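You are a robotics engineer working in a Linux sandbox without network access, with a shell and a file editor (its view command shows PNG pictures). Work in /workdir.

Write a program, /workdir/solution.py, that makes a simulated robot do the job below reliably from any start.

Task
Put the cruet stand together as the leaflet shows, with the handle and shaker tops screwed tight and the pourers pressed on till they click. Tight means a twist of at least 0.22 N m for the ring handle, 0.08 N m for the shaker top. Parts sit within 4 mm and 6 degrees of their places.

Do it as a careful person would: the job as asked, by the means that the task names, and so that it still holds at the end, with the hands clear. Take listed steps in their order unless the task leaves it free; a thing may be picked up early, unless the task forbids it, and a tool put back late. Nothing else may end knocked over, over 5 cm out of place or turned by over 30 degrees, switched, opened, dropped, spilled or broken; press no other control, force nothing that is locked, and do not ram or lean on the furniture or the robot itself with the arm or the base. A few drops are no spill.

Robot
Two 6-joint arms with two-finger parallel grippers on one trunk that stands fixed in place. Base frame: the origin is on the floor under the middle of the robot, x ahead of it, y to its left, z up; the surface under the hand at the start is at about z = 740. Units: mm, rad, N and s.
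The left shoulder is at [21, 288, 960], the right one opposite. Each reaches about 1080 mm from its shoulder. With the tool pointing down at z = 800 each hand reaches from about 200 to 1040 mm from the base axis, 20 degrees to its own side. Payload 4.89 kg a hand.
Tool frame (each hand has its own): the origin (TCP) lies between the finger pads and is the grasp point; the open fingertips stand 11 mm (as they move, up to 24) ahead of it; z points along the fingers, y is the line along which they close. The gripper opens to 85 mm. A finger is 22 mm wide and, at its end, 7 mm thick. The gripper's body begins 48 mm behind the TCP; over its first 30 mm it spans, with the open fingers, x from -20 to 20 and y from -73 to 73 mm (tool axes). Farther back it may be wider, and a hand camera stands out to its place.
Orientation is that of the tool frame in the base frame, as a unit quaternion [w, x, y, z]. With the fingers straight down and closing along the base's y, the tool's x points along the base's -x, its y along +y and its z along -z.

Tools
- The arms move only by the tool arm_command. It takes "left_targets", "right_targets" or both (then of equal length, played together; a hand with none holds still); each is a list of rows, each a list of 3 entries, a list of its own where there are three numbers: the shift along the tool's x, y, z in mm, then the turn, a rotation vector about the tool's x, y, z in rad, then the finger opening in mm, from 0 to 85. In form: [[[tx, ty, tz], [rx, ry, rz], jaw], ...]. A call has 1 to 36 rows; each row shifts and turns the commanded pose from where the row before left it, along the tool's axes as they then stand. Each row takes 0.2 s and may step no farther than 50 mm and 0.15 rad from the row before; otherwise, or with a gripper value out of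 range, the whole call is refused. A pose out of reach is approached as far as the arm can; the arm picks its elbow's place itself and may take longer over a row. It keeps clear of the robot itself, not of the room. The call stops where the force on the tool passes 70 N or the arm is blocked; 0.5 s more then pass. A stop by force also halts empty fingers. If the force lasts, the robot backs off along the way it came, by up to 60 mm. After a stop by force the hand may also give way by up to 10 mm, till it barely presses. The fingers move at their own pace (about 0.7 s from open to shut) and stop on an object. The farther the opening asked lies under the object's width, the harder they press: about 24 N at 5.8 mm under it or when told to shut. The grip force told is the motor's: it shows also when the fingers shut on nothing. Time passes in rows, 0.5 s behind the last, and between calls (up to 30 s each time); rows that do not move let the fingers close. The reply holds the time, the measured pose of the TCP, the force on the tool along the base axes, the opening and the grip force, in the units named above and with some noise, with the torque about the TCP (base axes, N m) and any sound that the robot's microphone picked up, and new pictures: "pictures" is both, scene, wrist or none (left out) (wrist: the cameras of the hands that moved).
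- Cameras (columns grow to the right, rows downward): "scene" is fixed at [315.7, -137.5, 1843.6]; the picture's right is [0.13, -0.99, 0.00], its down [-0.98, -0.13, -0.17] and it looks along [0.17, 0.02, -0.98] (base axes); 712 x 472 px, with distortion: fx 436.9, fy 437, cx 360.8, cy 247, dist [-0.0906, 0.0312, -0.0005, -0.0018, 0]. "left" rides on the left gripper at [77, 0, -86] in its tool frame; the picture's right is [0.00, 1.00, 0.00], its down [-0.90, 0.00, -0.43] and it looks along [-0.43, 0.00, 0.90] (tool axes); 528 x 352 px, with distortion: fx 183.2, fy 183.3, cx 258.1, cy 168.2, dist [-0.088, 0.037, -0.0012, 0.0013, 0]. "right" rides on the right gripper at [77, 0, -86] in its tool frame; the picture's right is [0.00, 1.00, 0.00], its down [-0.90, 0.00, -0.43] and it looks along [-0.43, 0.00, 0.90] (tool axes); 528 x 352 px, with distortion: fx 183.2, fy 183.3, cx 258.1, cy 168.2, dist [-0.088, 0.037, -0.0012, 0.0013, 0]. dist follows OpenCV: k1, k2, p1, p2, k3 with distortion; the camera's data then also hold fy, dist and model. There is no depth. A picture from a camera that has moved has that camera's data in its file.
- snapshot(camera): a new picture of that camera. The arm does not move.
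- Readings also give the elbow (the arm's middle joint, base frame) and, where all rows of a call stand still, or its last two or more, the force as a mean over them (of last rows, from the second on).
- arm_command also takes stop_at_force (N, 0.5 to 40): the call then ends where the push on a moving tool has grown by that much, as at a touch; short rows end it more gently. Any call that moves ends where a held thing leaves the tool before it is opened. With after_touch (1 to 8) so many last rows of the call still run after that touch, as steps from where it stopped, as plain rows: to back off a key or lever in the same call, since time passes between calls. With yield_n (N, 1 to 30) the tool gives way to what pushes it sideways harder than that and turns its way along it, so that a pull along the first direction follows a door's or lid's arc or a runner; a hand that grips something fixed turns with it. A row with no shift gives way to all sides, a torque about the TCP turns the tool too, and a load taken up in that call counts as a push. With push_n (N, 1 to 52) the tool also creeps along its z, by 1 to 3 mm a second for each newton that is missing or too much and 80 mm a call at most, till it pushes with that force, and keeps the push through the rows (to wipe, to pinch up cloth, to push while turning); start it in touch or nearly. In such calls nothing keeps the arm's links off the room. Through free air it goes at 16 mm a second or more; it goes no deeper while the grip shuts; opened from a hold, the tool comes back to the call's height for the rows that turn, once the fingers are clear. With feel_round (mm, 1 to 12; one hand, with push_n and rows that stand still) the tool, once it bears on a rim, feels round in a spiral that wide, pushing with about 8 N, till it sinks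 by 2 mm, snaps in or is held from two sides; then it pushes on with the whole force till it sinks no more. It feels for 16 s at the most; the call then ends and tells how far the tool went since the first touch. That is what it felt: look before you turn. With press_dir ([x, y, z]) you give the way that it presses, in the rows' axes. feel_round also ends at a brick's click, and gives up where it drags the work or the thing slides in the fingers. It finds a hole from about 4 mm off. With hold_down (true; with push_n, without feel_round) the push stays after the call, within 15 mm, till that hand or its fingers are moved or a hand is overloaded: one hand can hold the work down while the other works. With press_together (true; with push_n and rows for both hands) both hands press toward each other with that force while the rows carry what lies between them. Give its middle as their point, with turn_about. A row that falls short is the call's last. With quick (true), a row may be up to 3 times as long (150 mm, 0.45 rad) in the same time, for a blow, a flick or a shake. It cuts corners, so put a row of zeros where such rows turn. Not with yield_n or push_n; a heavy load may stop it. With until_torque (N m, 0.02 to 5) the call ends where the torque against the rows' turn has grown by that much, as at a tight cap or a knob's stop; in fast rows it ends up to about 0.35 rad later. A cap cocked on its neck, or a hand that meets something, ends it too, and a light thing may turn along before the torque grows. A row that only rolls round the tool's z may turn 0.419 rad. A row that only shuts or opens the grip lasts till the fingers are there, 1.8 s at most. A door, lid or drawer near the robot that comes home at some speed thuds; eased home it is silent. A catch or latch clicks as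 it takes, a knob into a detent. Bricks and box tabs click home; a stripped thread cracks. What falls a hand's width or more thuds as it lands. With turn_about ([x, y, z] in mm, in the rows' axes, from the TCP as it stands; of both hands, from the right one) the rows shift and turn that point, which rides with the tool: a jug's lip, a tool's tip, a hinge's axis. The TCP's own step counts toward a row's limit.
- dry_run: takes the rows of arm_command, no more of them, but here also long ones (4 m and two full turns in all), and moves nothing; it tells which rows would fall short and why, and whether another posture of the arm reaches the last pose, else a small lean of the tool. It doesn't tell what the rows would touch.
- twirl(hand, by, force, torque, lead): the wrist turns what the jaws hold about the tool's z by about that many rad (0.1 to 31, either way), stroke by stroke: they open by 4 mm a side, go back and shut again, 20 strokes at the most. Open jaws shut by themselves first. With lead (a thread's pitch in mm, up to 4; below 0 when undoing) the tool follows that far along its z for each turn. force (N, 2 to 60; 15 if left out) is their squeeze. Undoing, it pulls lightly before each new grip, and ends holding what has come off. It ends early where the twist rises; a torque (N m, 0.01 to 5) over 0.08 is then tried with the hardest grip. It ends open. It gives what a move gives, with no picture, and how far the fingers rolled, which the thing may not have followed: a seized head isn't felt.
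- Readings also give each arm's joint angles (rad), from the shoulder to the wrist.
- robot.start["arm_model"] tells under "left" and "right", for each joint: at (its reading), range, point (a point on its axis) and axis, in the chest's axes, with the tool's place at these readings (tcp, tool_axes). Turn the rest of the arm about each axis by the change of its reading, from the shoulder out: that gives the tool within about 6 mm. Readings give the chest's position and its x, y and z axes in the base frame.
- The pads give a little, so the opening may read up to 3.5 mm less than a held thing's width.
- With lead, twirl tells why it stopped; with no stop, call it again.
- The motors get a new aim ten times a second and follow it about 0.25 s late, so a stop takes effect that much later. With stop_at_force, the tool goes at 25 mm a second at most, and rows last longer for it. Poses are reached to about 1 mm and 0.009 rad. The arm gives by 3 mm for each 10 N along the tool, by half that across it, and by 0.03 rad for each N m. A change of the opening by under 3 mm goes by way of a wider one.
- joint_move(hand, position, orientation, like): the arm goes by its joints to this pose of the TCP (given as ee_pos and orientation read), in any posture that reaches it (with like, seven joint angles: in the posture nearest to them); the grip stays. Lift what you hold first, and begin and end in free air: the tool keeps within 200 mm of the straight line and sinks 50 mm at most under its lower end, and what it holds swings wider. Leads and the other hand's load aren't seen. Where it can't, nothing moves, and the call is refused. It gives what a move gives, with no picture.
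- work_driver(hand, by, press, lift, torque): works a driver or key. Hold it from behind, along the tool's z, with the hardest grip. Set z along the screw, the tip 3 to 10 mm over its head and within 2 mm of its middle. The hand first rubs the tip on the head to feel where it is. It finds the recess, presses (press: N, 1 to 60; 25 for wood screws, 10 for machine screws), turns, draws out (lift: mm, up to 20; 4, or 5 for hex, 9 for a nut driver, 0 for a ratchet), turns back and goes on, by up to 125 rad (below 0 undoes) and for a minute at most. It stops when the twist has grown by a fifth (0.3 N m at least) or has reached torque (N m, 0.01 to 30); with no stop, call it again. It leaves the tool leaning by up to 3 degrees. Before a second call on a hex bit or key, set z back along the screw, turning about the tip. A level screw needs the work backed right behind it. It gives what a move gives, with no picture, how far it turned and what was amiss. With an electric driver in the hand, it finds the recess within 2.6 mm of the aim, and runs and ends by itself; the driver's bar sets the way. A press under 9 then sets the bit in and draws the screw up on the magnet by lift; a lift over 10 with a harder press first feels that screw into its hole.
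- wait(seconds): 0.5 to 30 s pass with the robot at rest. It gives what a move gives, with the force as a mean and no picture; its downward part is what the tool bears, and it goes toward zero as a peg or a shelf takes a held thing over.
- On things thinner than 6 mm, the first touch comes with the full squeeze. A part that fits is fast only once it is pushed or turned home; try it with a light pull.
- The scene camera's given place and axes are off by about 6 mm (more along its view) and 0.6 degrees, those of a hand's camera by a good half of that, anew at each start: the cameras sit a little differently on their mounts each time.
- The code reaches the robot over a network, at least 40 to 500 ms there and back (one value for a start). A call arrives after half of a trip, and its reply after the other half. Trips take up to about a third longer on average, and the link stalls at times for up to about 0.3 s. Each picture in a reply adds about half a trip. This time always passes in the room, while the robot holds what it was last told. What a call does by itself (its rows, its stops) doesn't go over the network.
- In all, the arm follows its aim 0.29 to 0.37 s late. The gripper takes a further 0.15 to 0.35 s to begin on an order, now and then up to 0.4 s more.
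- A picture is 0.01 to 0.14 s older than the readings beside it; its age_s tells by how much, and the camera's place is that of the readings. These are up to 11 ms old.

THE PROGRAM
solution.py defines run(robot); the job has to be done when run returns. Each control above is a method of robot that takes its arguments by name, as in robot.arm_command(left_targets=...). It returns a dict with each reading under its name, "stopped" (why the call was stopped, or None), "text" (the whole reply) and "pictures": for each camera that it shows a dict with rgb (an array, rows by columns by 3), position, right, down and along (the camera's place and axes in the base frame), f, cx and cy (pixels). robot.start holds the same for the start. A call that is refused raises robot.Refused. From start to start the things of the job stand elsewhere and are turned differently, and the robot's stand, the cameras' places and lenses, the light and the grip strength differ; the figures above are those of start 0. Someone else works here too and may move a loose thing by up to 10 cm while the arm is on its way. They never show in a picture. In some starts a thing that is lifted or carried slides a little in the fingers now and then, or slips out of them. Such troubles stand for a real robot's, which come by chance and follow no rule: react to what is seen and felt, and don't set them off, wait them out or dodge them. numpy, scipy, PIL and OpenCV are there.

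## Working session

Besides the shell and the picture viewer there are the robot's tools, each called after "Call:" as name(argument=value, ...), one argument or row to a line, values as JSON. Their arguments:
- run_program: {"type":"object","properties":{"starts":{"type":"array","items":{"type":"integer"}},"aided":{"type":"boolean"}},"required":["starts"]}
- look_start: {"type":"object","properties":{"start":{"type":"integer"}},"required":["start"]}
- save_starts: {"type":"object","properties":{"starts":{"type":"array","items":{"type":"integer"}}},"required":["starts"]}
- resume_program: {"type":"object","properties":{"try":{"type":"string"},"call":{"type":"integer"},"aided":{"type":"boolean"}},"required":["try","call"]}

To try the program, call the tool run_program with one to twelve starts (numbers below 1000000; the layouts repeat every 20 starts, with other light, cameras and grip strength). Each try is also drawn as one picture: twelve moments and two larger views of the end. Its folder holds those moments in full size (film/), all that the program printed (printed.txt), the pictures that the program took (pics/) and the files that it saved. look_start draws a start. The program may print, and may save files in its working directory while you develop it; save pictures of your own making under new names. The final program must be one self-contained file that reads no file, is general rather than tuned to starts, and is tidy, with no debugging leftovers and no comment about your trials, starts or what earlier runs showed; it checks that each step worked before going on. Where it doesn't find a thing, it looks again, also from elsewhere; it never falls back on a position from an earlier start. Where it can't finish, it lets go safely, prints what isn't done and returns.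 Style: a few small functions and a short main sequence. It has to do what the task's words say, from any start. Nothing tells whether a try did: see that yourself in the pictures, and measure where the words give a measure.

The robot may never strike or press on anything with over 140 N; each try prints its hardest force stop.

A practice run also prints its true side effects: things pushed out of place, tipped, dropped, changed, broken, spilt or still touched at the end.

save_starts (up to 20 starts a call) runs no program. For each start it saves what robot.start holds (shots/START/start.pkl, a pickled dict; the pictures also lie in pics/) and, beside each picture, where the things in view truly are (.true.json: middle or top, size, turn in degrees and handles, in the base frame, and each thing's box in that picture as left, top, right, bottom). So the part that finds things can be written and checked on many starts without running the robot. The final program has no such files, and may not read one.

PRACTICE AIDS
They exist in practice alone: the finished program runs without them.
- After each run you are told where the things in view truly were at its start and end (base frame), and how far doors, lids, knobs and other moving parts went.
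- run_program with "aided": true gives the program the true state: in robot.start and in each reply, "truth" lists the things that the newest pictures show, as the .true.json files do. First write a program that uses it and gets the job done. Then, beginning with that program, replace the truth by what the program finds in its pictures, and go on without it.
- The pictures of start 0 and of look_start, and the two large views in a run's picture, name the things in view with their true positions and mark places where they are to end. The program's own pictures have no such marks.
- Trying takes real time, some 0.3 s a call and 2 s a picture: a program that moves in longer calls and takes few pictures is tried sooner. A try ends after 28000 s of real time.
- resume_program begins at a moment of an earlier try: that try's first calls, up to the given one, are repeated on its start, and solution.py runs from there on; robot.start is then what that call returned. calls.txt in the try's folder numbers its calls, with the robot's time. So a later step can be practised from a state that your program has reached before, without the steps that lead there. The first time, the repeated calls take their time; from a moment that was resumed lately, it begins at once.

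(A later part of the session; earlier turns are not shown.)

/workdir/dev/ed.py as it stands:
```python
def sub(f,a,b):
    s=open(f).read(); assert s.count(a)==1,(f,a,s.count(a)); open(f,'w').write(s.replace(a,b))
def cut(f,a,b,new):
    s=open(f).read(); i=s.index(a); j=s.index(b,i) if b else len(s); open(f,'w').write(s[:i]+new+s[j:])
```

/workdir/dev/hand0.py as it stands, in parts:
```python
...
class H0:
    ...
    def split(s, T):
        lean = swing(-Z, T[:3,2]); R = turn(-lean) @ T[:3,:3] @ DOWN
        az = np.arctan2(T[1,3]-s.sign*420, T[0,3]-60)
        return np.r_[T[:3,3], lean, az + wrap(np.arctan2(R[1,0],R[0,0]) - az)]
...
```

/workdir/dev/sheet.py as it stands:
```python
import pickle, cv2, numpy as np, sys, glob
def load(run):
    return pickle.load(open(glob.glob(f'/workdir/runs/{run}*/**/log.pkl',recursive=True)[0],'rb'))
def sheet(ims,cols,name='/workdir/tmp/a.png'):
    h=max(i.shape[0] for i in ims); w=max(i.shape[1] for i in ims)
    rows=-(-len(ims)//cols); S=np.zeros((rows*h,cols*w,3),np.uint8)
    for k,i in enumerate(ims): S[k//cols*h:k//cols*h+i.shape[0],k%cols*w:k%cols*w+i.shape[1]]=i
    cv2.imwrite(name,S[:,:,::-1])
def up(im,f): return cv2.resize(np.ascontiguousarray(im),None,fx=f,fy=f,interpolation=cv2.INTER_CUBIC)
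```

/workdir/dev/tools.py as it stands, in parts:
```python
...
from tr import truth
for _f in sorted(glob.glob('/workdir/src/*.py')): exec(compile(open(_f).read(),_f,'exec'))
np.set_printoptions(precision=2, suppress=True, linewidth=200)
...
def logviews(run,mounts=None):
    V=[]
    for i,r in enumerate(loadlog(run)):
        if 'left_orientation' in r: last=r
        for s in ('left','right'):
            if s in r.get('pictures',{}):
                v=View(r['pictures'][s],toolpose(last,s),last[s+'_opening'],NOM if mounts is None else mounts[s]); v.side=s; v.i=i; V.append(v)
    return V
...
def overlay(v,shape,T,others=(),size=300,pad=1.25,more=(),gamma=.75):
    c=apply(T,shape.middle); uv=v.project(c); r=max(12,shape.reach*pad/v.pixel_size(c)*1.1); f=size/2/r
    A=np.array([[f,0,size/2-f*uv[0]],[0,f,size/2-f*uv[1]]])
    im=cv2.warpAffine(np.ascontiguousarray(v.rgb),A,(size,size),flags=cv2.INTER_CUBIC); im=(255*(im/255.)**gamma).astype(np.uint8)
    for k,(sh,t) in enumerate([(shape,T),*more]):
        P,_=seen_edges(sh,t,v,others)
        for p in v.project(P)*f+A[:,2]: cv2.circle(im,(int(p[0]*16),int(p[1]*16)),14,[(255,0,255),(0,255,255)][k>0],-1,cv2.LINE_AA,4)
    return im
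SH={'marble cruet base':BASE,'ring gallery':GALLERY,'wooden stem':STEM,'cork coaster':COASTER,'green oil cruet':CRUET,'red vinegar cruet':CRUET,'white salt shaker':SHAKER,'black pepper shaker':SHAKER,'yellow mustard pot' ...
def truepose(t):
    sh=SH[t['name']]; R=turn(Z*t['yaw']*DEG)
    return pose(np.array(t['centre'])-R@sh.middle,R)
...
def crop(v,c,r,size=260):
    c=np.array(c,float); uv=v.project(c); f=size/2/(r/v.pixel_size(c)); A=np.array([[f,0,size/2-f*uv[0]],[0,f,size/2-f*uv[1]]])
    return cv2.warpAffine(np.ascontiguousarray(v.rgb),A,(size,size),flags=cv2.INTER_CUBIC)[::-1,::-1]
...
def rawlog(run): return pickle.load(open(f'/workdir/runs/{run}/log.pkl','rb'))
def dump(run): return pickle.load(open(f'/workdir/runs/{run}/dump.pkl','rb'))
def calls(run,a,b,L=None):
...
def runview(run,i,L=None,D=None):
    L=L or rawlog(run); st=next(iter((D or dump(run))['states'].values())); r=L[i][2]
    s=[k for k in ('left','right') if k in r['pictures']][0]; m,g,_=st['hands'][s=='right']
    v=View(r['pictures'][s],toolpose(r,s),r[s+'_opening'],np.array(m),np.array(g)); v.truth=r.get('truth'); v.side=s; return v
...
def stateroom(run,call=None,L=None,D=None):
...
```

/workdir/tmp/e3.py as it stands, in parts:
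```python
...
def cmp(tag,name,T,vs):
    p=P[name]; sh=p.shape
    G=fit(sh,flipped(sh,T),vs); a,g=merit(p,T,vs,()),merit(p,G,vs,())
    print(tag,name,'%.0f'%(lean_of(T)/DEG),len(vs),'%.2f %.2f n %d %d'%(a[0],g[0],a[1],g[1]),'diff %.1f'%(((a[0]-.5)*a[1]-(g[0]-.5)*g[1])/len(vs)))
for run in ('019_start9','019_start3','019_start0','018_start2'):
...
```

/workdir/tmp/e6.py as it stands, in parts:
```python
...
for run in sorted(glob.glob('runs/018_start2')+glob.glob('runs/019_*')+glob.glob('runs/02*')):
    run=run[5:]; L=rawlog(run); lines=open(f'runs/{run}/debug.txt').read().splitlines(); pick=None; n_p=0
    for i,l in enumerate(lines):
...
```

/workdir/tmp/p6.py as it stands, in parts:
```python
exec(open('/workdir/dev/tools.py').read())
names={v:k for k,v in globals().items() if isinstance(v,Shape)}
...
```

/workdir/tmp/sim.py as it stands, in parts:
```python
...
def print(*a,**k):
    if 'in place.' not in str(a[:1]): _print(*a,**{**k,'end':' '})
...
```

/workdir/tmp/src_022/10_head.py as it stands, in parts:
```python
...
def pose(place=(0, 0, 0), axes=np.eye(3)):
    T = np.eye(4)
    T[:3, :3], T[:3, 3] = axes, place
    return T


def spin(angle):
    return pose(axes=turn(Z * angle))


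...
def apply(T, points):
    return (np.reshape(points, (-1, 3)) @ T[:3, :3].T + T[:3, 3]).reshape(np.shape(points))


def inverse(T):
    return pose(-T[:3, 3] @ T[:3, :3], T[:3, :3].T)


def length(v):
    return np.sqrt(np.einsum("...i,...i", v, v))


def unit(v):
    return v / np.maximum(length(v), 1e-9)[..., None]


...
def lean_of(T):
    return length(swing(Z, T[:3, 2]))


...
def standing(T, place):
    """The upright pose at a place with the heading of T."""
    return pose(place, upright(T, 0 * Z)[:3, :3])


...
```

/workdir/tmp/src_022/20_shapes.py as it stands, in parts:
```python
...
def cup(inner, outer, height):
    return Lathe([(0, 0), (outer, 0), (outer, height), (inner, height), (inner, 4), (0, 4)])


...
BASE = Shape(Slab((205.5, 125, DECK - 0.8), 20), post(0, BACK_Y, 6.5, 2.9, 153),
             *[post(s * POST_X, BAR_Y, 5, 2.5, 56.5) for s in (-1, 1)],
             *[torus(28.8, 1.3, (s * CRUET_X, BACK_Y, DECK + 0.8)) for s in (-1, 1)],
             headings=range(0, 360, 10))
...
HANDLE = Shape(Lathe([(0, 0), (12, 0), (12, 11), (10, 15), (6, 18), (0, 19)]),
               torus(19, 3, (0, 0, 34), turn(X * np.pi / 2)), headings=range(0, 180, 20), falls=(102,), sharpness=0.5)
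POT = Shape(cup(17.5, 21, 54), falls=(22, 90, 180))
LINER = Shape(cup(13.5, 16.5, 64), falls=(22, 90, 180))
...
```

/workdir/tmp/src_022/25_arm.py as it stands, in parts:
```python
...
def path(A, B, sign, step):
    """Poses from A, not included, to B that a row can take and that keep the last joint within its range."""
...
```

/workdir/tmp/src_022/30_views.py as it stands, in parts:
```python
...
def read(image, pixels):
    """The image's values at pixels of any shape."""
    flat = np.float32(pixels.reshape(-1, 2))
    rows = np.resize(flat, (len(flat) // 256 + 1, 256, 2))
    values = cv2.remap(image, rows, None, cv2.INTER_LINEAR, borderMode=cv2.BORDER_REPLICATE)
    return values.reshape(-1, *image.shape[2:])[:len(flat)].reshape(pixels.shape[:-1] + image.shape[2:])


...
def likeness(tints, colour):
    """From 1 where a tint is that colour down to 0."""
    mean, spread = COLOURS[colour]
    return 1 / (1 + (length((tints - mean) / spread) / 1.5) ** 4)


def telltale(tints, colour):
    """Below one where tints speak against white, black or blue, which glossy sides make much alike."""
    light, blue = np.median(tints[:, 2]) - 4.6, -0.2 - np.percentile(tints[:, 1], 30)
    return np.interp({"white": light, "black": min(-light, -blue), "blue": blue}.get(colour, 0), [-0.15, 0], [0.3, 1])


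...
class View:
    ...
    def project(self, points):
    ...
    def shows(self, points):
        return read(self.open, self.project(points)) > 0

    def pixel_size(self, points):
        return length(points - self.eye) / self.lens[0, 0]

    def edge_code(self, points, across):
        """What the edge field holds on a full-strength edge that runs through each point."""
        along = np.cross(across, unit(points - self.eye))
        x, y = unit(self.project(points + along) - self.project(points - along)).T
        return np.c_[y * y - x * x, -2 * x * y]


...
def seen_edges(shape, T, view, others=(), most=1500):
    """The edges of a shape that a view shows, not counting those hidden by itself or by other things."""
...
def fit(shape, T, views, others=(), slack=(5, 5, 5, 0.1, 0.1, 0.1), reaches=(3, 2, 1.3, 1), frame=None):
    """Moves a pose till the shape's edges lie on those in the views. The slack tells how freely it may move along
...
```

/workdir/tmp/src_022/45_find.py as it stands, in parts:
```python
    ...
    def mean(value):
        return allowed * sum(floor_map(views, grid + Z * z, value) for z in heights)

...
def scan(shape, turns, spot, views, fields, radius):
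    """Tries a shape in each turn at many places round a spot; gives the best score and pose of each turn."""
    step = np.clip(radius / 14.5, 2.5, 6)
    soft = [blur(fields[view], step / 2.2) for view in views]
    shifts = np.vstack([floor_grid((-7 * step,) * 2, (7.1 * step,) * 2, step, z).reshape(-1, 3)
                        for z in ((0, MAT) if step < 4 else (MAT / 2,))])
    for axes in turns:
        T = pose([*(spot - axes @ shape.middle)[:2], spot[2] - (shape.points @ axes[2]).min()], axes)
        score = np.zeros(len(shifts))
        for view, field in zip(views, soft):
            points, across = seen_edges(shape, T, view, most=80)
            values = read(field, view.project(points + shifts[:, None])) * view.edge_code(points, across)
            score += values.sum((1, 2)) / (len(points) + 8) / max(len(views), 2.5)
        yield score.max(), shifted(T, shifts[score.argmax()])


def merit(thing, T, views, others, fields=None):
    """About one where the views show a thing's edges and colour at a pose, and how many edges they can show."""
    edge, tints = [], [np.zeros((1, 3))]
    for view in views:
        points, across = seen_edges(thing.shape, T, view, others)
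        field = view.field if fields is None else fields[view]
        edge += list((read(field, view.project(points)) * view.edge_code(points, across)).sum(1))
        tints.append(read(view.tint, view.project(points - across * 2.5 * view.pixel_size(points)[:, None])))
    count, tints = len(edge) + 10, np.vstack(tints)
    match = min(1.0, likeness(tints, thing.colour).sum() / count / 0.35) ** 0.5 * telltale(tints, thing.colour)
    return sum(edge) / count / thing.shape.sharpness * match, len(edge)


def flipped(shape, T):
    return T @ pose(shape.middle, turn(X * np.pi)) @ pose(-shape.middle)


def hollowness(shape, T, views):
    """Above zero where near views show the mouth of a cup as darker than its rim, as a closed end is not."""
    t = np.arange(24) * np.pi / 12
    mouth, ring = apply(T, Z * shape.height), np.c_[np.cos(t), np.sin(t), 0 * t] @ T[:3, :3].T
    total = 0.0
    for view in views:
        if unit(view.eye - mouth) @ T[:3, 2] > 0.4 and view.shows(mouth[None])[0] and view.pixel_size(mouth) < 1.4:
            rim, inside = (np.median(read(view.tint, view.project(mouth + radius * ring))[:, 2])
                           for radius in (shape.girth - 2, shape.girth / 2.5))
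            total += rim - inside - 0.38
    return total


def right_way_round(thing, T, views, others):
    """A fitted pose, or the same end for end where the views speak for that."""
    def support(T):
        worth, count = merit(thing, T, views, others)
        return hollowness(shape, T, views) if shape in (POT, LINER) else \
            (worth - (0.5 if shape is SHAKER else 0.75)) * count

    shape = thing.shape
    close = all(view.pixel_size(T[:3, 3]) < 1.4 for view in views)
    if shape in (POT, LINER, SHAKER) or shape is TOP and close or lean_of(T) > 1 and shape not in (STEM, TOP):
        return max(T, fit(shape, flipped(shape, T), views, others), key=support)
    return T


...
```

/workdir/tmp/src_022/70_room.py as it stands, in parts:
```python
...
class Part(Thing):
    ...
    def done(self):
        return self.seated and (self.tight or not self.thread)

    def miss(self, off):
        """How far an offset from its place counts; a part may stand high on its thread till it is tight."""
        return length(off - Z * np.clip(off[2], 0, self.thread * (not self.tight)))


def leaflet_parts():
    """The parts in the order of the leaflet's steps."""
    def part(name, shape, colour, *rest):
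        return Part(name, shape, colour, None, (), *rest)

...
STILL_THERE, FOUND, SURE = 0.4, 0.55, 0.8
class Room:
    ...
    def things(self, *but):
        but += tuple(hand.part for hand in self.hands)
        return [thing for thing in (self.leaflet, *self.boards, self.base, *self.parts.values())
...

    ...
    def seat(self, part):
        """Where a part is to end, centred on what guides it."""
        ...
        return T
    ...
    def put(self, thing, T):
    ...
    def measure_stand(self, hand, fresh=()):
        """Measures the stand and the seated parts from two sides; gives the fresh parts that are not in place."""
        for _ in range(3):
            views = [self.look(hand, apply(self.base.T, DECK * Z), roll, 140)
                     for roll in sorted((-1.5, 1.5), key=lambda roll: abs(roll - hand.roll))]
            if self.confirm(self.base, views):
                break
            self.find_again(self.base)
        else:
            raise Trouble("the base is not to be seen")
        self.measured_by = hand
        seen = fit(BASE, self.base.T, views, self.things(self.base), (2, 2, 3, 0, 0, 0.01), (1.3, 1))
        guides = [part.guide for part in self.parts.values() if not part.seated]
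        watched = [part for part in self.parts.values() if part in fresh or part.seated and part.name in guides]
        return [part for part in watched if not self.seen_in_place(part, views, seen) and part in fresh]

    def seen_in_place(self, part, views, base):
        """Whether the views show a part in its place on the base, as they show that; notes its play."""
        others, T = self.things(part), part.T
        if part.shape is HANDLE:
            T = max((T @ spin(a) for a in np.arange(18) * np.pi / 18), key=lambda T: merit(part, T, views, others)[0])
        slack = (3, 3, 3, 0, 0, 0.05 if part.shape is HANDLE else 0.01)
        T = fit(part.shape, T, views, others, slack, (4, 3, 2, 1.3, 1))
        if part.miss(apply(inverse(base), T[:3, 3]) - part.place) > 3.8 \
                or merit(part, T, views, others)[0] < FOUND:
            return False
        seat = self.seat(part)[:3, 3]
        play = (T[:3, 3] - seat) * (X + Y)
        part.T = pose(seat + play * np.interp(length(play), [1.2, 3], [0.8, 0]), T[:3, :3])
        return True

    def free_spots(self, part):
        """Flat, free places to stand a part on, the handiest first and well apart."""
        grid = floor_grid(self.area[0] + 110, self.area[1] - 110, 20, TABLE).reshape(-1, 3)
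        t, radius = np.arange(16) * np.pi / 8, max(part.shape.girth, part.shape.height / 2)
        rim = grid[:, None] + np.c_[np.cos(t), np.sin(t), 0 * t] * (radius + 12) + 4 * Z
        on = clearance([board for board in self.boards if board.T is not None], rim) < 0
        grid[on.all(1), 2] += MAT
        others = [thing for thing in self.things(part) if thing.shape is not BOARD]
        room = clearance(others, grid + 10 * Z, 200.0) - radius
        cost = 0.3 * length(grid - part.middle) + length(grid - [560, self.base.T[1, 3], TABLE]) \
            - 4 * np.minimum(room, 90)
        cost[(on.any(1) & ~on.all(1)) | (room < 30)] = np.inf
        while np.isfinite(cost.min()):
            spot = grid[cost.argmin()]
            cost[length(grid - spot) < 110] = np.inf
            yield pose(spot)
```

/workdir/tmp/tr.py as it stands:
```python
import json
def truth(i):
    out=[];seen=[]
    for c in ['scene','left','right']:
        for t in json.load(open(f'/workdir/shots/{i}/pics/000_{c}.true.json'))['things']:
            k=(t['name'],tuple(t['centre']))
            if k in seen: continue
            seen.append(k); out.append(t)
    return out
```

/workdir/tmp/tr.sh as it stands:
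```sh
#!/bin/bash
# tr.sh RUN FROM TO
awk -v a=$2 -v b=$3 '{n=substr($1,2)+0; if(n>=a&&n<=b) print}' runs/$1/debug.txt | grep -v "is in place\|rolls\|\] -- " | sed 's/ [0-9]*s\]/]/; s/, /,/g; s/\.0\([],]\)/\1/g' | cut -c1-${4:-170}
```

```bash
cd /workdir && cat > tmp/p7.py <<'EOF'
exec(open('/workdir/dev/tools.py').read())
ims=[]
for run,n,name in (('022_start15',335,'salt shaker'),('022_start17',275,'liner'),('022_start5',321,'salt shaker')):
    L=rawlog(run); D=dump(run); room=stateroom(run,n,L,D); part=room.parts[name]
    room.put(room.base,[T for k,nm,T in D['fits'] if nm=='base' and k<=n][-1])
    views=[runview(run,k,L,D) for k in range(n-3,n+1) if L[k][2]['pictures']][-2:]
    seen = fit(BASE, room.base.T, views, room.things(room.base), (2, 2, 3, 0, 0, 0.01), (1.3, 1))
    others=room.things(part); tr=[t for t in views[-1].truth if t['name'].split()[-1]==name.split()[-1] and (name=='liner' or 'salt' in t['name'])][0]
    Tt=truepose(tr); T0=room.seat(part)
    T = fit(part.shape, T0, views, others, (3, 3, 3, 0, 0, 0.01), (4, 3, 2, 1.3, 1))
    print(run,'seat-true',(T0-Tt)[:3,3],'fit-true',(T-Tt)[:3,3],'seen-base',(seen-room.base.T)[:3,3],'miss',part.miss(apply(inverse(seen), T[:3, 3]) - part.place),[merit(part,X_,views,others) for X_ in (T0,Tt,T)])
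    for v in views:
        points, across = seen_edges(part.shape, T, v, others); e=(read(v.field, v.project(points)) * v.edge_code(points, across)).sum(1).mean()
        tints=read(v.tint, v.project(points - across * 2.5 * v.pixel_size(points)[:, None])); print('   edge %.2f'%e,'like %.2f'%likeness(tints,part.colour).mean(),np.median(tints,0),telltale(tints,part.colour))
        ims+=[overlay(v,part.shape,T,others,size=300,pad=1.4)]
sheet(ims,6)
EOF
python3 tmp/p7.py
```

```text
022_start15 seat-true [-0.12 -0.1   0.  ] fit-true [-3.73 -1.39 -1.03] seen-base [-0.07  0.19  0.54] miss 4.403190527700154 [(np.float64(0.6375318765640259), 176), (np.float64(0.6284635066986084), 178), (np.float64(0.6644953489303589), 155)]
   edge 0.32 like 0.15 [0.14 0.25 4.56] 0.7903623580932617
   edge 0.43 like 0.74 [0.03 0.06 5.51] 1.0
022_start17 seat-true [-1.26 -0.39  0.  ] fit-true [ 1.3  -0.42 -1.56] seen-base [-0.   -0.04  0.06] miss 4.2057574644115325 [(np.float64(1.192215919494629), 190), (np.float64(1.208471417427063), 182), (np.float64(1.1608290672302246), 185)]
   edge 0.73 like 0.51 [-0.07 -0.47  4.55] 1.0
   edge 0.74 like 0.68 [ 0.03 -0.2   4.59] 1.0
022_start5 seat-true [-0.06  0.65 -0.  ] fit-true [ 2.11 -0.74 -2.28] seen-base [ 0.03 -0.07 -1.18] miss 2.863119633931659 [(np.float64(0.5091165900230408), 233), (np.float64(0.5256115198135376), 228), (np.float64(0.4595085680484772), 219)]
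   edge 0.26 like 0.46 [-0.01  0.04  5.55] 1.0
   edge 0.33 like 0.58 [0.05 0.08 5.12] 1.0
```

View /workdir/tmp/a.png

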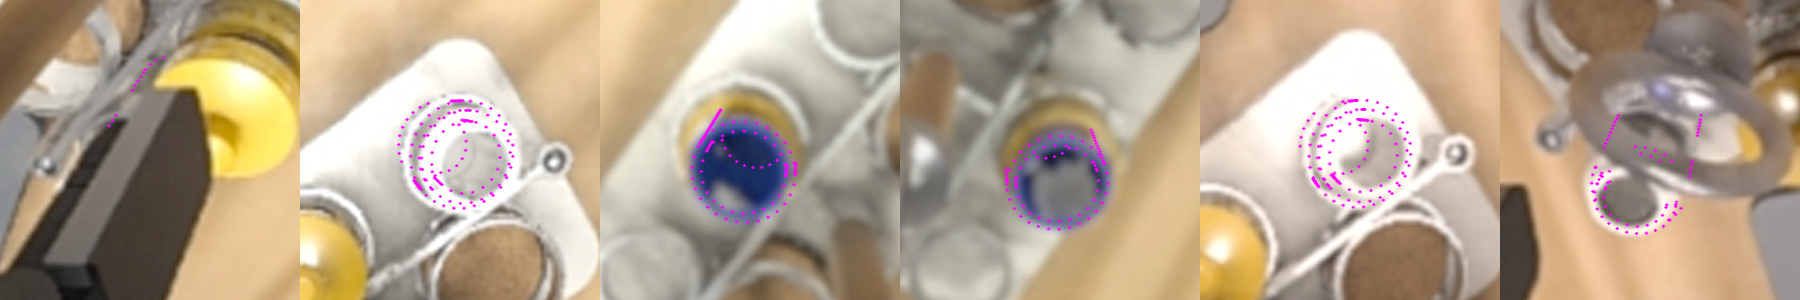

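```bash
cd /workdir && cat > dev/final.py <<'EOF'
exec(open('/workdir/dev/tools.py').read())
KIND={'gallery':'ring gallery','stem':'wooden stem','coaster':'cork coaster','green cruet':'green oil cruet','red cruet':'red vinegar cruet','salt shaker':'white salt shaker','pepper shaker':'black pepper shaker','pot':'yellow mustard pot','liner':'blue pot liner','lid':'yellow pot lid','top':'shaker top'}
def kind(n): return KIND.get(n) or KIND.get(n.split()[-1]) or n
for run in sys.argv[1].split(','):
    L=rawlog(run); tr=[]
    for x in L[::-1][:14]: tr+=[t for t in x[2].get('truth') or []]
    b=[t for t in tr if 'base' in t['name']][0]; B=truepose(b); out=[]
    for p in leaflet_parts():
        want=apply(B,p.place+p.shape.middle); c=[t for t in tr if t['name']==kind(p.name)]
        if not c: out.append('?'); continue
        t=min(c,key=lambda t:length(t['centre']-want)); e=length(t['centre']-want); out.append('%.1f'%e+('/%d'%t['tilt'] if t['tilt'] else '') if e<20 else '-')
    print(run,*out)
EOF
python3 dev/final.py 018_start2,019_start0,021_start4,021_start7,022_start18,022_start5,022_start12,022_start15,022_start17; tmp/tr.sh 022_start10 250 470 190
```

```text
018_start2 0.7 0.3 0.6 0.7 0.9 1.1 1.6 1.3 1.1 1.1 1.6 - 0.9 0.6 0.9 1.4
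019_start0 0.3 1.2 0.6 1.2 0.9 1.7 1.6 1.1 1.1 1.1 1.6 - 0.9 1.7 0.9 1.7
021_start4 0.7 1.3 0.9 0.2 1.0 1.8 0.8 0.8 1.4 0.8 - 1.3 0.6 0.6 0.6 0.6
021_start7 0.9 0.2 0.6 0.9 0.6 2.5 2.5 1.6 0.6 1.1 1.2 - 0.7 0.5 0.7 0.5
022_start18 1.4 0.6 0.6 0.3 0.9 0.9 0.9 1.9 0.9 0.6 - 1.2 1.0 1.1 1.0 1.1
022_start5 1.2 0.6 1.0 0.4 1.3 1.1 1.1 0.5 1.3 1.4 1.7 - 0.8 0.8 0.8 0.8
022_start12 1.0 0.3 1.1 0.3 0.6 2.0 1.6 0.5 1.5 1.5 1.8 - 1.2 1.4 1.2 1.4
022_start15 1.3 0.2 0.6 0.2 0.5 1.0 1.0 1.0 0.9 - - - - - - -
022_start17 0.6 1.0 0.9 0.9 0.9 1.9 2.7 - - - - - - - - -
[254]   confirm base True [736.3,149.7,816.5] lean 0.0 merit [[0.99,290],[0.99,300]] err [0.3,-0.3,0.5] tilt 0
[254]   stand ring handle off [-0.3,0.2,-0]  err [-0.3,0,-0] tilt 0
[254] Standing the pot on a free spot.
[254] pick pot [929.3,-125.7,771.9] lean 17 right tilt 25 w42/58
[259]   confirm pot True [929.2,-125.4,771.3] lean 14.2 merit [[1.19,119],[1.23,124]] err [0.2,0.6,0.3] tilt 15
[265]   picked True opening 42.0
[269]   before err [0.3,0.3,0.3] tilt 0 lean 0.1
[273] pick pot [480,75,767] lean 0 left tilt 12 w42/58
[278]   confirm pot True [480.9,73.7,767] lean 0.0 merit [[1.23,138],[1.06,129]] err [0.9,-0.3,0] tilt 0
[285]   picked True opening 41.5
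[286] Trouble: the left hand was stopped: stopped in row 8 (left hand): the held thing left the tool; the commanded pose is now the measured one.
[295]   find True [('pot',([437,10,762],87))]
[299]   confirm base True [736.1,149.9,816.5] lean 0.0 merit [[0.99,284],[0.99,362]] err [0.1,-0.1,0.5] tilt 0
[299] Standing the pot on a free spot.
[299] pick pot [436.7,10.3,762.3] lean 87 left tilt 25 w42/58
[307]   confirm pot True [437.2,11,761] lean 90.0 merit [[1.16,125],[1.1,92],[0.87,123],[1.18,123]] err [0.2,-0,-0] tilt 90
[312]   picked True opening 41.5
[313] Trouble: the left hand was stopped: stopped in row 8 (left hand): the held thing left the tool; the commanded pose is now the measured one.
[322]   find True [('pot',([539,119,762],87))]
[326]   confirm base True [736.1,149.5,816.5] lean 0.0 merit [[0.97,280],[1.01,364]] err [0.1,-0.5,0.5] tilt 0
[326] Standing the pot on a free spot.
[326] pick pot [539,118.5,762.2] lean 87 left tilt 45 w42/58
[334]   confirm pot True [538.4,117.9,761] lean 89.9 merit [[1.25,92],[1.06,125],[1.19,72],[1.31,72]] err [0.4,-0.1,0] tilt 90
[334]   picked False opening 58.0
[334] Standing the pot on a free spot.
[334] pick pot [538.4,117.9,761] lean 90 right tilt 45 w42/58
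[343]   confirm pot True [538.4,117.3,762] lean 87.7 merit [[1.05,125],[1.25,92],[1.12,72],[1.21,123]] err [0.4,-0.7,1] tilt 90
[349]   picked True opening 42.1
[353]   before err [-0.2,-0.2,0.5] tilt 177 lean 0.2
[357] pick pot [460,115,767] lean 0 left tilt 12 w42/58
[362]   confirm pot True [460.4,116.7,767.2] lean 179.3 merit [[1.04,90],[0.87,91]] err [0.4,-0.3,0.2] tilt 180
[362]   picked False opening 58.2
[362] Laying the pot on a free spot.
[362] pick pot [460.4,116.7,767.2] lean 179 left tilt 135 w42/58
[367]   confirm pot True [461,116.3,767.5] lean 178.5 merit [[0.99,90],[0.86,37]] err [1,-0.7,0.5] tilt 180
[372]   picked True opening 41.1
[376]   before err [0.3,-0.1,-0.9] tilt 91 lean 90.2
[376] The pot has slid in the fingers.
[376]   held err [0.3,-2.5,-1.2] tilt 91 lean 91.8
[380] Standing the pot on a free spot.
[380] pick pot [460,115,761] lean 90 left tilt 45 w42/58
[389]   confirm pot True [461.2,118.3,761.4] lean 89.1 merit [[1.2,92],[1.11,125],[1.03,92],[1.26,72]] err [0.2,0.3,0.4] tilt 90
[389]   picked False opening 58.4
[389] Standing the pot on a free spot.
[389] pick pot [461.2,118.3,761.4] lean 89 left tilt 45 w42/58
[398]   confirm pot True [461.2,118.4,761.7] lean 88.3 merit [[1.11,124],[1.2,92],[1.12,123],[1.24,72]] err [0.2,0.4,0.7] tilt 90
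[404]   picked True opening 41.2
[408]   before err [-0.6,0.6,-0.5] tilt 178 lean 0.1
[412] pick pot [460,115,767] lean 0 left tilt 12 w42/58
[417]   confirm pot True [462.1,113.1,767.3] lean 179.2 merit [[1.08,90],[0.8,91]] err [0.1,0.1,0.3] tilt 179
[417]   picked False opening 58.6
[417] Laying the pot on a free spot.
[417] pick pot [462.1,113.1,767.3] lean 179 left tilt 135 w42/58
[422]   confirm pot True [462.2,112.7,767.5] lean 178.6 merit [[1.01,90],[0.88,37]] 
[425]   picked True opening 41.5
[429]   before err [-0.1,0.6,0.8] tilt 91 lean 89.9
[433] Standing the pot on a free spot.
[433] pick pot [460,115,761] lean 90 left tilt 45 w42/58
[441]   confirm pot True [460.6,114.8,761.4] lean 89.0 merit [[1.18,92],[1.13,125],[1,72],[1.26,72]] err [-0.4,-0.2,0.4] tilt 90
[441]   picked False opening 58.6
[441] Standing the pot on a free spot.
[441] pick pot [460.6,114.8,761.4] lean 89 left tilt 45 w42/58
[450]   confirm pot True [460.5,114.8,761.7] lean 88.5 merit [[1.07,125],[1.21,92],[1.11,124],[1.25,72]] err [-0.5,-0.2,0.7] tilt 90
[454]   picked True opening 41.8
[458]   before err [0.1,1,0] tilt 178 lean 0.1
[462] pick pot [460,115,767] lean 0 left tilt 12 w42/58
[466]   confirm pot True [460.3,114.3,767.2] lean 179.4 merit [[1.13,90],[0.83,91]] err [0.3,0.3,0.2] tilt 180
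[466]   picked False opening 58.6
[466] Giving up: the pot could not be put in place. Not done: pot,liner,lid,salt shaker,pepper shaker,salt top,pepper top,green cruet,red cruet,green pourer,red pourer
[470] real 1226 s,cpu 201 s,471 calls
```

```bash
cd /workdir && cat > tmp/p8.py <<'EOF'
exec(open('/workdir/dev/tools.py').read())
run='022_start10'; L=rawlog(run); D=dump(run); ims=[]
for n in (307,334,343,398):
    T=[T for k,nm,T in D['fits'] if nm=='pot' and k==n][-1]
    views=[runview(run,k,L,D) for k in range(n-9,n+1) if L[k][2]['pictures']][-4:]
    print(n,'axis',T[:3,2],'hollow',[round(hollowness(POT,T,[v]),2) for v in views],[round(hollowness(POT,flipped(POT,T),[v]),2) for v in views])
    for v in views:
        for Tq in (T,flipped(POT,T)):
            mouth=apply(Tq,Z*54)
            if unit(v.eye-mouth)@Tq[:3,2]>.4:
                t = np.arange(24) * np.pi / 12; ring=np.c_[np.cos(t), np.sin(t), 0 * t] @ Tq[:3, :3].T
                print('    ',Tq is T,'cos %.2f'%(unit(v.eye-mouth)@Tq[:3,2]),[np.median(read(v.tint, v.project(mouth + r * ring))[:, 2]).round(2) for r in (19,15,12,8.4,4)])
        ims.append(crop(v,apply(T,POT.middle),55,240))
sheet(ims,8)
EOF
python3 tmp/p8.py
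```

```text
307 axis [-0.54 -0.84 -0.  ] hollow [np.float32(-0.13), 0.0, 0.0, 0.0] [0.0, np.float32(-0.21), 0.0, 0.0]
     True cos 0.57 [np.float32(4.35), np.float32(3.96), np.float32(4.1), np.float32(4.1), np.float32(4.03)]
     False cos 0.55 [np.float32(4.06), np.float32(3.92), np.float32(3.91), np.float32(3.89), np.float32(3.88)]
334 axis [-0.15 -0.99  0.  ] hollow [0.0, np.float32(-0.22), 0.0, 0.0] [np.float32(-0.36), 0.0, 0.0, 0.0]
     False cos 0.56 [np.float32(3.98), np.float32(3.86), np.float32(3.97), np.float32(3.96), np.float32(3.86)]
     True cos 0.56 [np.float32(4.45), np.float32(4.32), np.float32(4.32), np.float32(4.29), np.float32(4.27)]
343 axis [-0.15 -0.99  0.04] hollow [np.float32(-0.2), 0.0, 0.0, 0.0] [0.0, np.float32(-0.33), 0.0, 0.0]
     True cos 0.57 [np.float32(4.64), np.float32(4.51), np.float32(4.48), np.float32(4.46), np.float32(4.44)]
     False cos 0.48 [np.float32(4.08), np.float32(3.98), np.float32(4.04), np.float32(4.03), np.float32(3.94)]
398 axis [-0.    1.    0.03] hollow [np.float32(-0.16), 0.0, 0.0, 0.0] [0.0, np.float32(-0.28), 0.0, 0.0]
     True cos 0.57 [np.float32(4.27), np.float32(4.04), np.float32(4.06), np.float32(4.05), np.float32(4.06)]
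     False cos 0.54 [np.float32(4.17), np.float32(3.96), np.float32(4.07), np.float32(4.06), np.float32(4.01)]
```

View /workdir/tmp/a.png

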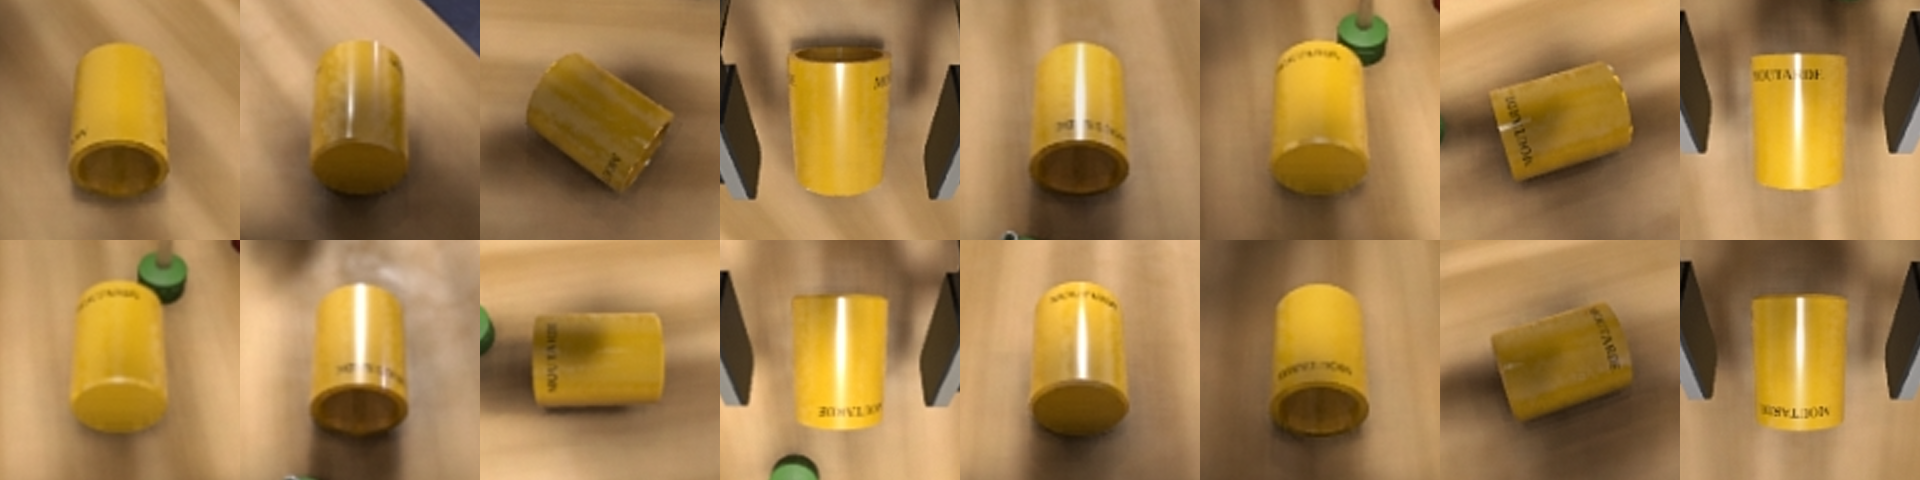

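```bash
cd /workdir && cat > tmp/p9.py <<'EOF'
exec(open('/workdir/dev/tools.py').read())
rows=[];ims=[]
def feats(shape,T,v):
    inner=shape.girth-(3.5 if shape is POT else 3)
    t=np.arange(36)*np.pi/18; mouth=apply(T,Z*shape.height); ring=np.c_[np.cos(t),np.sin(t),0*t]@T[:3,:3].T
    if not(unit(v.eye-mouth)@T[:3,2]>.4 and v.shows(mouth+ring*inner).all() and v.pixel_size(mouth)<1.4): return None
    disc=mouth+np.linspace(.15,.8,6)[:,None,None]*shape.girth*ring
    b=read(v.tint,v.project(disc))[...,2]
    e=(read(v.field,v.project(mouth+inner*ring))*v.edge_code(mouth+inner*ring,ring)).sum(1)
    return [unit(v.eye-mouth)@T[:3,2],v.pixel_size(mouth),length(read(v.field,v.project(disc))).mean(),b.std(),e.mean(),hollowness(shape,T,[v])]
for run in sorted(os.listdir('runs')):
    if run<'018' or not os.path.exists(f'runs/{run}/dump.pkl'): continue
    D=dump(run); F=[(k,nm,T) for k,nm,T in D['fits'] if nm in('pot','liner')]
    if not F: continue
    L=rawlog(run)
    for n,nm,T in F:
        shape=POT if nm=='pot' else LINER; lying=1<lean_of(T)<2.5
        views=[runview(run,k,L,D) for k in range(n-9,n+1) if L[k][2]['pictures']][-4 if lying else -2:]
        for v in views:
            for Tq in (T,flipped(shape,T)):
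                f=feats(shape,Tq,v)
                if f and (lean_of(T)>1 or v is views[-1] and len(rows)%2):
                    rows.append((run,n,nm,f)); im=np.ascontiguousarray(crop(v,apply(Tq,Z*shape.height),34,128)); 
                    for j,s in enumerate(('%.2f %.2f'%tuple(f[2:4]),'%.2f %.2f'%tuple(f[4:]))): cv2.putText(im,s,(2,12+110*j),0,.45,(255,255,255),1)
                    ims.append(im)
                elif f: rows.append((run,n,nm,f))
o=np.argsort([0]*len(ims)); sheet(ims,14)
a=np.array([r[3] for r in rows]); print(len(rows),len(ims)); 
for nm in('pot','liner'): print(nm,np.sort([r[3][2] for r in rows if r[2]==nm]))
EOF
python3 tmp/p9.py
```

```text
85 45
pot [0.04 0.05 0.06 0.15 0.16 0.23 0.23 0.23 0.24 0.25 0.25 0.26 0.26 0.26 0.27 0.27 0.28 0.29 0.29 0.3  0.3  0.31 0.31 0.31 0.31 0.31 0.31 0.33 0.34 0.34 0.35 0.37 0.37 0.38 0.38 0.38 0.4  0.4  0.4
 0.41 0.41 0.42 0.43 0.44 0.46 0.47 0.48 0.49 0.49 0.5  0.51 0.52]
liner [0.17 0.2  0.23 0.26 0.3  0.35 0.38 0.41 0.43 0.44 0.45 0.45 0.46 0.47 0.47 0.49 0.49 0.49 0.5  0.51 0.51 0.51 0.52 0.52 0.53 0.55 0.57 0.58 0.58 0.6  0.61 0.61 0.64]
```

View /workdir/tmp/a.png

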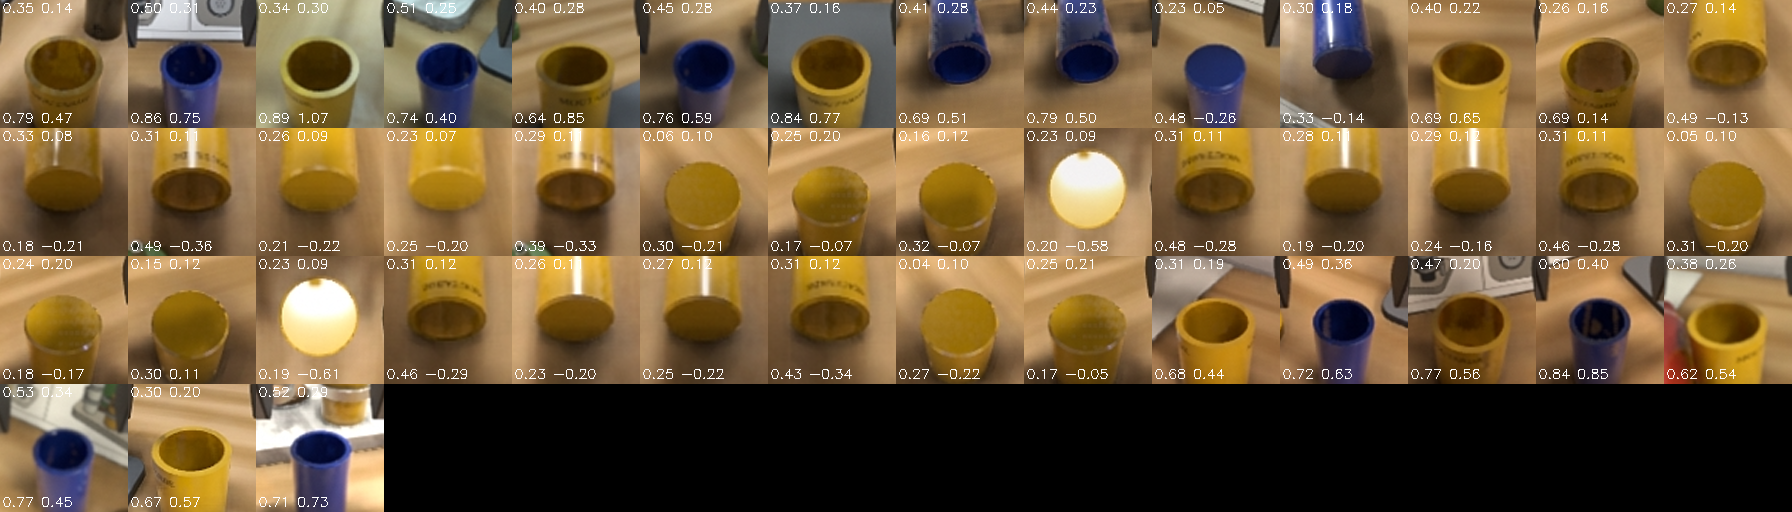

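```bash
cd /workdir && cat > tmp/ed1.py <<'EOF'
exec(open('dev/ed.py').read())
f='src/45_find.py'
cut(f,'def hollowness(','def right_way_round','''def hollowness(shape, T, views):
    """Above zero where near views show an inner edge and a dark inside at the mouth of a cup."""
    t = np.arange(36) * np.pi / 18
    mouth, ring = apply(T, Z * shape.height), np.c_[np.cos(t), np.sin(t), 0 * t] @ T[:3, :3].T
    lip, total = mouth + (shape.girth - 3.3) * ring, 0.0
    for view in views:
        facing = unit(view.eye - mouth) @ T[:3, 2]
        if facing > 0.4 and view.shows(mouth[None])[0] and view.pixel_size(mouth) < 1.4:
            rim, inside = (np.median(read(view.tint, view.project(mouth + radius * ring))[:, 2])
                           for radius in (shape.girth - 2, shape.girth / 2.5))
            total += view.edge_match(view.field, lip, ring).mean() - 0.6 * facing + 0.2 * (rim - inside - 0.38)
    return total


''')
sub(f,'''            values = read(field, view.project(points + shifts[:, None])) * view.edge_code(points, across)
            score += values.sum((1, 2)) / (len(points) + 8) / max(len(views), 2.5)
''','''            score += view.edge_match(field, points, across, shifts[:, None]).sum(1) / (len(points) + 8)
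''')
sub(f,"yield score.max(), shifted","yield score.max() / max(len(views), 2.5), shifted")
sub(f,'''        field = view.field if fields is None else fields[view]
        edge += list((read(field, view.project(points)) * view.edge_code(points, across)).sum(1))
''','''        edge += list(view.edge_match(view.field if fields is None else fields[view], points, across))
''')
f='src/30_views.py'
cut(f,'    def edge_code(','SIGHT =','''    def edge_match(self, field, points, across, shifts=0):
        """How well an edge field bears out an edge through each point, from -1 to 1."""
        along = np.cross(across, unit(points - self.eye))
        x, y = unit(self.project(points + along) - self.project(points - along)).T
        return (read(field, self.project(points + shifts)) * np.c_[y * y - x * x, -2 * x * y]).sum(-1)


''')
f='src/70_room.py'
cut(f,'    def seen_in_place(','    def free_spots','''    def seen_in_place(self, part, views):
        """Whether the views show a part in its place rather than near it or not at all; notes its play."""
        def worth(T):
            return merit(part, T, views, others)[0] - 0.04 * part.miss(T[:3, 3] - seat)

        others, seat = self.things(part), self.seat(part)[:3, 3]
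        base = fit(BASE, self.base.T, views, self.things(self.base), (0, 0, 3, 0, 0, 0), (1.3, 1))
        seat[2] += base[2, 3] - self.base.T[2, 3]
        T = standing(part.T, seat)
        if part.shape is HANDLE:
            T = max((T @ spin(angle) for angle in np.arange(18) * np.pi / 18), key=worth)
        slack = (3, 3, 3, 0, 0, 0.05 if part.shape is HANDLE else 0.01)
        T = max(T, *(fit(part.shape, T, views, others, slack, r) for r in ((1.3, 1), (4, 3, 2, 1.3, 1))), key=worth)
        if part.miss(T[:3, 3] - seat) > 4 or worth(T) < (FOUND if part.shape is HANDLE else 0.8 * STILL_THERE):
            return False
        play = (T[:3, 3] - seat) * (X + Y)
        part.T = pose(self.seat(part)[:3, 3] + play * np.interp(length(play), [1.2, 3], [0.8, 0]), T[:3, :3])
        return True

''')
sub(f,'''        seen = fit(BASE, self.base.T, views, self.things(self.base), (2, 2, 3, 0, 0, 0.01), (1.3, 1))
''','')
sub(f,'self.seen_in_place(part, views, seen) and','self.seen_in_place(part, views) and')
EOF
python3 tmp/ed1.py; sed -i 's/e=(read(v.field.*/e=v.edge_match(v.field,mouth+inner*ring,ring)/' tmp/p9.py; cat >> tmp/p9.py <<'EOF'
for nm in('pot','liner'): print(nm,np.sort([r[3][5] for r in rows if r[2]==nm]))
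EOF
python3 tmp/p9.py | tail -4
cat > tmp/p4.py <<'EOF'
exec(open('/workdir/dev/tools.py').read().replace("exec(compile(open(_f).read(),","exec(compile(open(_f).read().replace('        if part.miss(T[:3, 3] - seat) > 4 or','        globals()[\"LAST\"]=worth(T),part.miss(T[:3,3]-seat)\\n        if part.miss(T[:3, 3] - seat) > 4 or'),"))
import re,collections
def trial(room,part,views):
    T=part.T; part.T=room.seat(part); r=room.seen_in_place(part,views); part.T=T; return '%.2f/%.1f'%LAST+'*'*(not r)
R=collections.defaultdict(lambda:([],[]))
for run in sys.argv[1].split(','):
    L=rawlog(run); D=dump(run); txt=open(f'runs/{run}/debug.txt').read(); done=set()
    for m in re.finditer(r'\[(\d+) \d+s\]   stand (.*?) off .*?\] (amiss)?',txt):
        n,name=int(m[1]),m[2]
        if name in done: continue
        done.add(name)
        room=stateroom(run,n,L,D); part=room.parts[name]; part.seated=True; room.put(room.base,[T for k,nm,T in D['fits'] if nm=='base' and k<=n][-1])
        views=[runview(run,k,L,D) for k in range(n-3,n+1) if L[k][2]['pictures']][-2:]
        R[name][0].append(trial(room,part,views)); part.T=room.seat(part)
        nxt=[p for p in room.parts.values() if not p.seated]
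        if nxt: R[nxt[0].name][1].append(trial(room,nxt[0],views))
for k,(a,b) in R.items(): print(k,'IN',*a,' ABSENT',*b)
EOF
tmp/par.sh tmp/p4.py 021_start4,021_start18,018_start2,022_start18,022_start15,022_start17 021_start7,019_start0,022_start5,022_start12,020_start9
```

```text
liner [0.17 0.2  0.23 0.26 0.3  0.35 0.38 0.41 0.43 0.44 0.45 0.45 0.46 0.47 0.47 0.49 0.49 0.49 0.5  0.51 0.51 0.51 0.52 0.52 0.53 0.55 0.57 0.58 0.58 0.6  0.61 0.61 0.64]
pot [-0.47 -0.45 -0.27 -0.26 -0.26 -0.25 -0.23 -0.21 -0.18 -0.17 -0.16 -0.15 -0.14 -0.12 -0.12 -0.11 -0.11  0.04  0.05  0.07  0.07  0.07  0.09  0.12  0.17  0.24  0.27  0.33  0.35  0.37  0.39  0.39  0.39
  0.4   0.4   0.42  0.42  0.43  0.44  0.45  0.45  0.49  0.49  0.5   0.5   0.53  0.53  0.56  0.58  0.58  0.58  0.63]
liner [-0.13 -0.1  -0.09 -0.08  0.13  0.31  0.33  0.33  0.33  0.36  0.39  0.39  0.4   0.4   0.41  0.41  0.49  0.49  0.49  0.55  0.55  0.55  0.56  0.59  0.62  0.63  0.63  0.65  0.66  0.66  0.71  0.72  0.73]
left coaster IN 1.43/1.6 1.51/0.0 1.51/0.0 1.53/0.0 1.45/0.4 1.46/1.4  ABSENT
right coaster IN 1.51/0.0 1.50/0.0 1.51/0.0 1.48/0.0 1.50/0.0 1.55/0.0  ABSENT 0.03/0.0* 0.04/0.0* 0.03/0.0* 0.04/0.0* 0.03/0.0* 0.04/0.0*
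gallery IN 0.78/0.0 0.88/1.2 0.88/1.7 0.87/0.0 0.92/1.5 0.93/0.0  ABSENT 0.22/0.0* 0.23/0.0* 0.29/0.0* 0.24/0.0* 0.25/0.0* 0.21/0.0*
stem IN 0.80/0.0 0.88/1.6 0.96/0.0 0.94/0.0 0.94/0.0 0.94/0.5  ABSENT -0.08/0.0* 0.04/0.0* 0.05/0.0* 0.01/0.0* -0.07/0.0* -0.05/0.0*
ring handle IN 0.70/2.1 0.48/0.6* 0.88/0.6 0.94/0.4 0.78/1.4  ABSENT 0.13/0.0* 0.07/0.0* 0.02/1.4* 0.07/1.6* 0.13/0.0* 0.10/0.0*
pot IN 1.23/0.0 1.22/0.0 1.27/1.5 1.31/0.0 1.27/0.0  ABSENT 0.06/0.0* 0.08/0.0* 0.10/0.0* 0.05/0.0* 0.08/0.0*
liner IN 1.21/0.0 1.09/0.0 1.31/0.0 1.35/0.0 1.19/0.0  ABSENT 0.07/0.0* 0.06/0.0* 0.05/0.0* 0.05/0.0* 0.07/0.0*
lid IN 0.94/2.1 1.05/0.0 0.96/2.4 1.12/0.7  ABSENT 0.30/0.0* 0.28/0.0* 0.20/0.0* 0.29/0.0* 0.26/0.0*
salt shaker IN 0.89/0.0 1.02/0.0 0.84/1.7 0.64/0.0  ABSENT 0.24/0.0* 0.06/0.0* 0.07/0.0* 0.07/0.0*
pepper shaker IN 0.87/0.0 0.75/0.0 0.81/2.0  ABSENT 0.03/0.0* 0.02/0.0* 0.02/0.0* 0.04/0.0*
salt top IN 0.83/0.6 0.92/0.6  ABSENT 0.68/5.9* 0.66/0.0 0.61/8.6*
pepper top IN 1.00/0.6 1.11/1.5  ABSENT 0.84/0.0 0.55/0.0
green cruet IN 0.86/1.5 0.92/2.9 1.00/1.0  ABSENT 0.06/0.0* 0.09/0.0*
red cruet IN 1.12/0.0 1.04/2.0 1.01/1.6  ABSENT 0.19/0.0* 0.10/0.0* 0.08/0.0*
green pourer IN 0.76/0.0 0.82/1.2 0.99/0.2  ABSENT -0.08/0.0* -0.06/0.0* 0.18/0.0*
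red pourer IN 0.97/0.0 1.01/0.9 1.01/2.1  ABSENT 0.24/0.0* 0.19/0.0* 0.03/2.2*
left coaster IN 1.41/1.6 1.46/0.0 1.51/0.0 1.43/0.9 1.47/0.0  ABSENT
right coaster IN 1.46/0.0 1.53/0.0 1.54/0.0 1.54/0.0 1.45/0.0  ABSENT 0.03/0.0* 0.03/0.0* 0.04/0.0* 0.04/0.0* 0.03/0.0*
gallery IN 0.80/0.0 0.88/0.0 0.90/0.0 0.82/1.6 0.88/1.5  ABSENT 0.22/0.0* 0.27/0.0* 0.23/0.0* 0.23/0.0* 0.26/0.0*
stem IN 0.78/0.0 0.98/0.0 0.88/1.0 0.85/0.0 1.05/1.1  ABSENT -0.04/0.0* -0.00/0.0* 0.06/0.0* -0.01/0.0* 0.07/0.0*
ring handle IN 0.72/1.2 0.90/0.7 0.79/1.4  ABSENT 0.04/0.9* -0.00/0.0* 0.17/0.0* 0.16/0.0* 0.04/1.5*
pot IN 1.16/0.0 1.26/0.0 1.33/0.0 1.33/0.0  ABSENT 0.06/0.0* 0.11/0.0* 0.06/0.0*
liner IN 1.08/3.1 1.22/0.0 1.24/0.0 1.20/0.0  ABSENT 0.06/0.0* 0.07/0.0* 0.05/0.0* 0.07/0.0*
lid IN 1.03/1.3 1.09/0.0 0.89/1.8 1.11/0.0  ABSENT 0.31/0.0* 0.38/0.0 0.45/1.3 0.37/0.0
salt shaker IN 0.85/0.0 0.92/0.9 0.49/0.0 0.90/0.0  ABSENT 0.20/0.0* 0.17/1.6* 0.02/0.0* 0.12/0.0*
pepper shaker IN 0.74/0.0 0.59/3.2 0.74/2.6 0.83/2.6  ABSENT 0.05/0.0* 0.10/0.0* -0.00/0.0* 0.02/0.0*
salt top IN 1.15/0.5 1.10/1.3 0.83/0.8  ABSENT 0.76/4.5* 0.48/1.5 0.33/4.9* 0.61/0.0
pepper top IN 1.02/1.0 0.99/0.3 1.03/1.7  ABSENT 0.72/0.0 0.55/0.0 0.49/0.6
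green cruet IN 0.91/1.5 0.95/0.6 1.02/0.0 1.05/0.0  ABSENT 0.09/0.0* 0.08/0.0* 0.11/0.0*
red cruet IN 1.04/0.6 0.91/1.2 1.05/0.0 1.12/0.0  ABSENT 0.13/0.0* 0.11/0.0* 0.07/0.0* 0.15/0.0*
green pourer IN 0.88/0.0 0.88/1.4 1.11/0.0 0.84/0.0  ABSENT -0.10/0.0* -0.08/1.4* 0.15/0.0* -0.03/0.0*
red pourer IN 0.92/0.9 1.01/0.0 0.93/0.0 0.98/1.2  ABSENT 0.22/0.0* 0.23/0.0* -0.05/0.0* 0.31/0.0*
```

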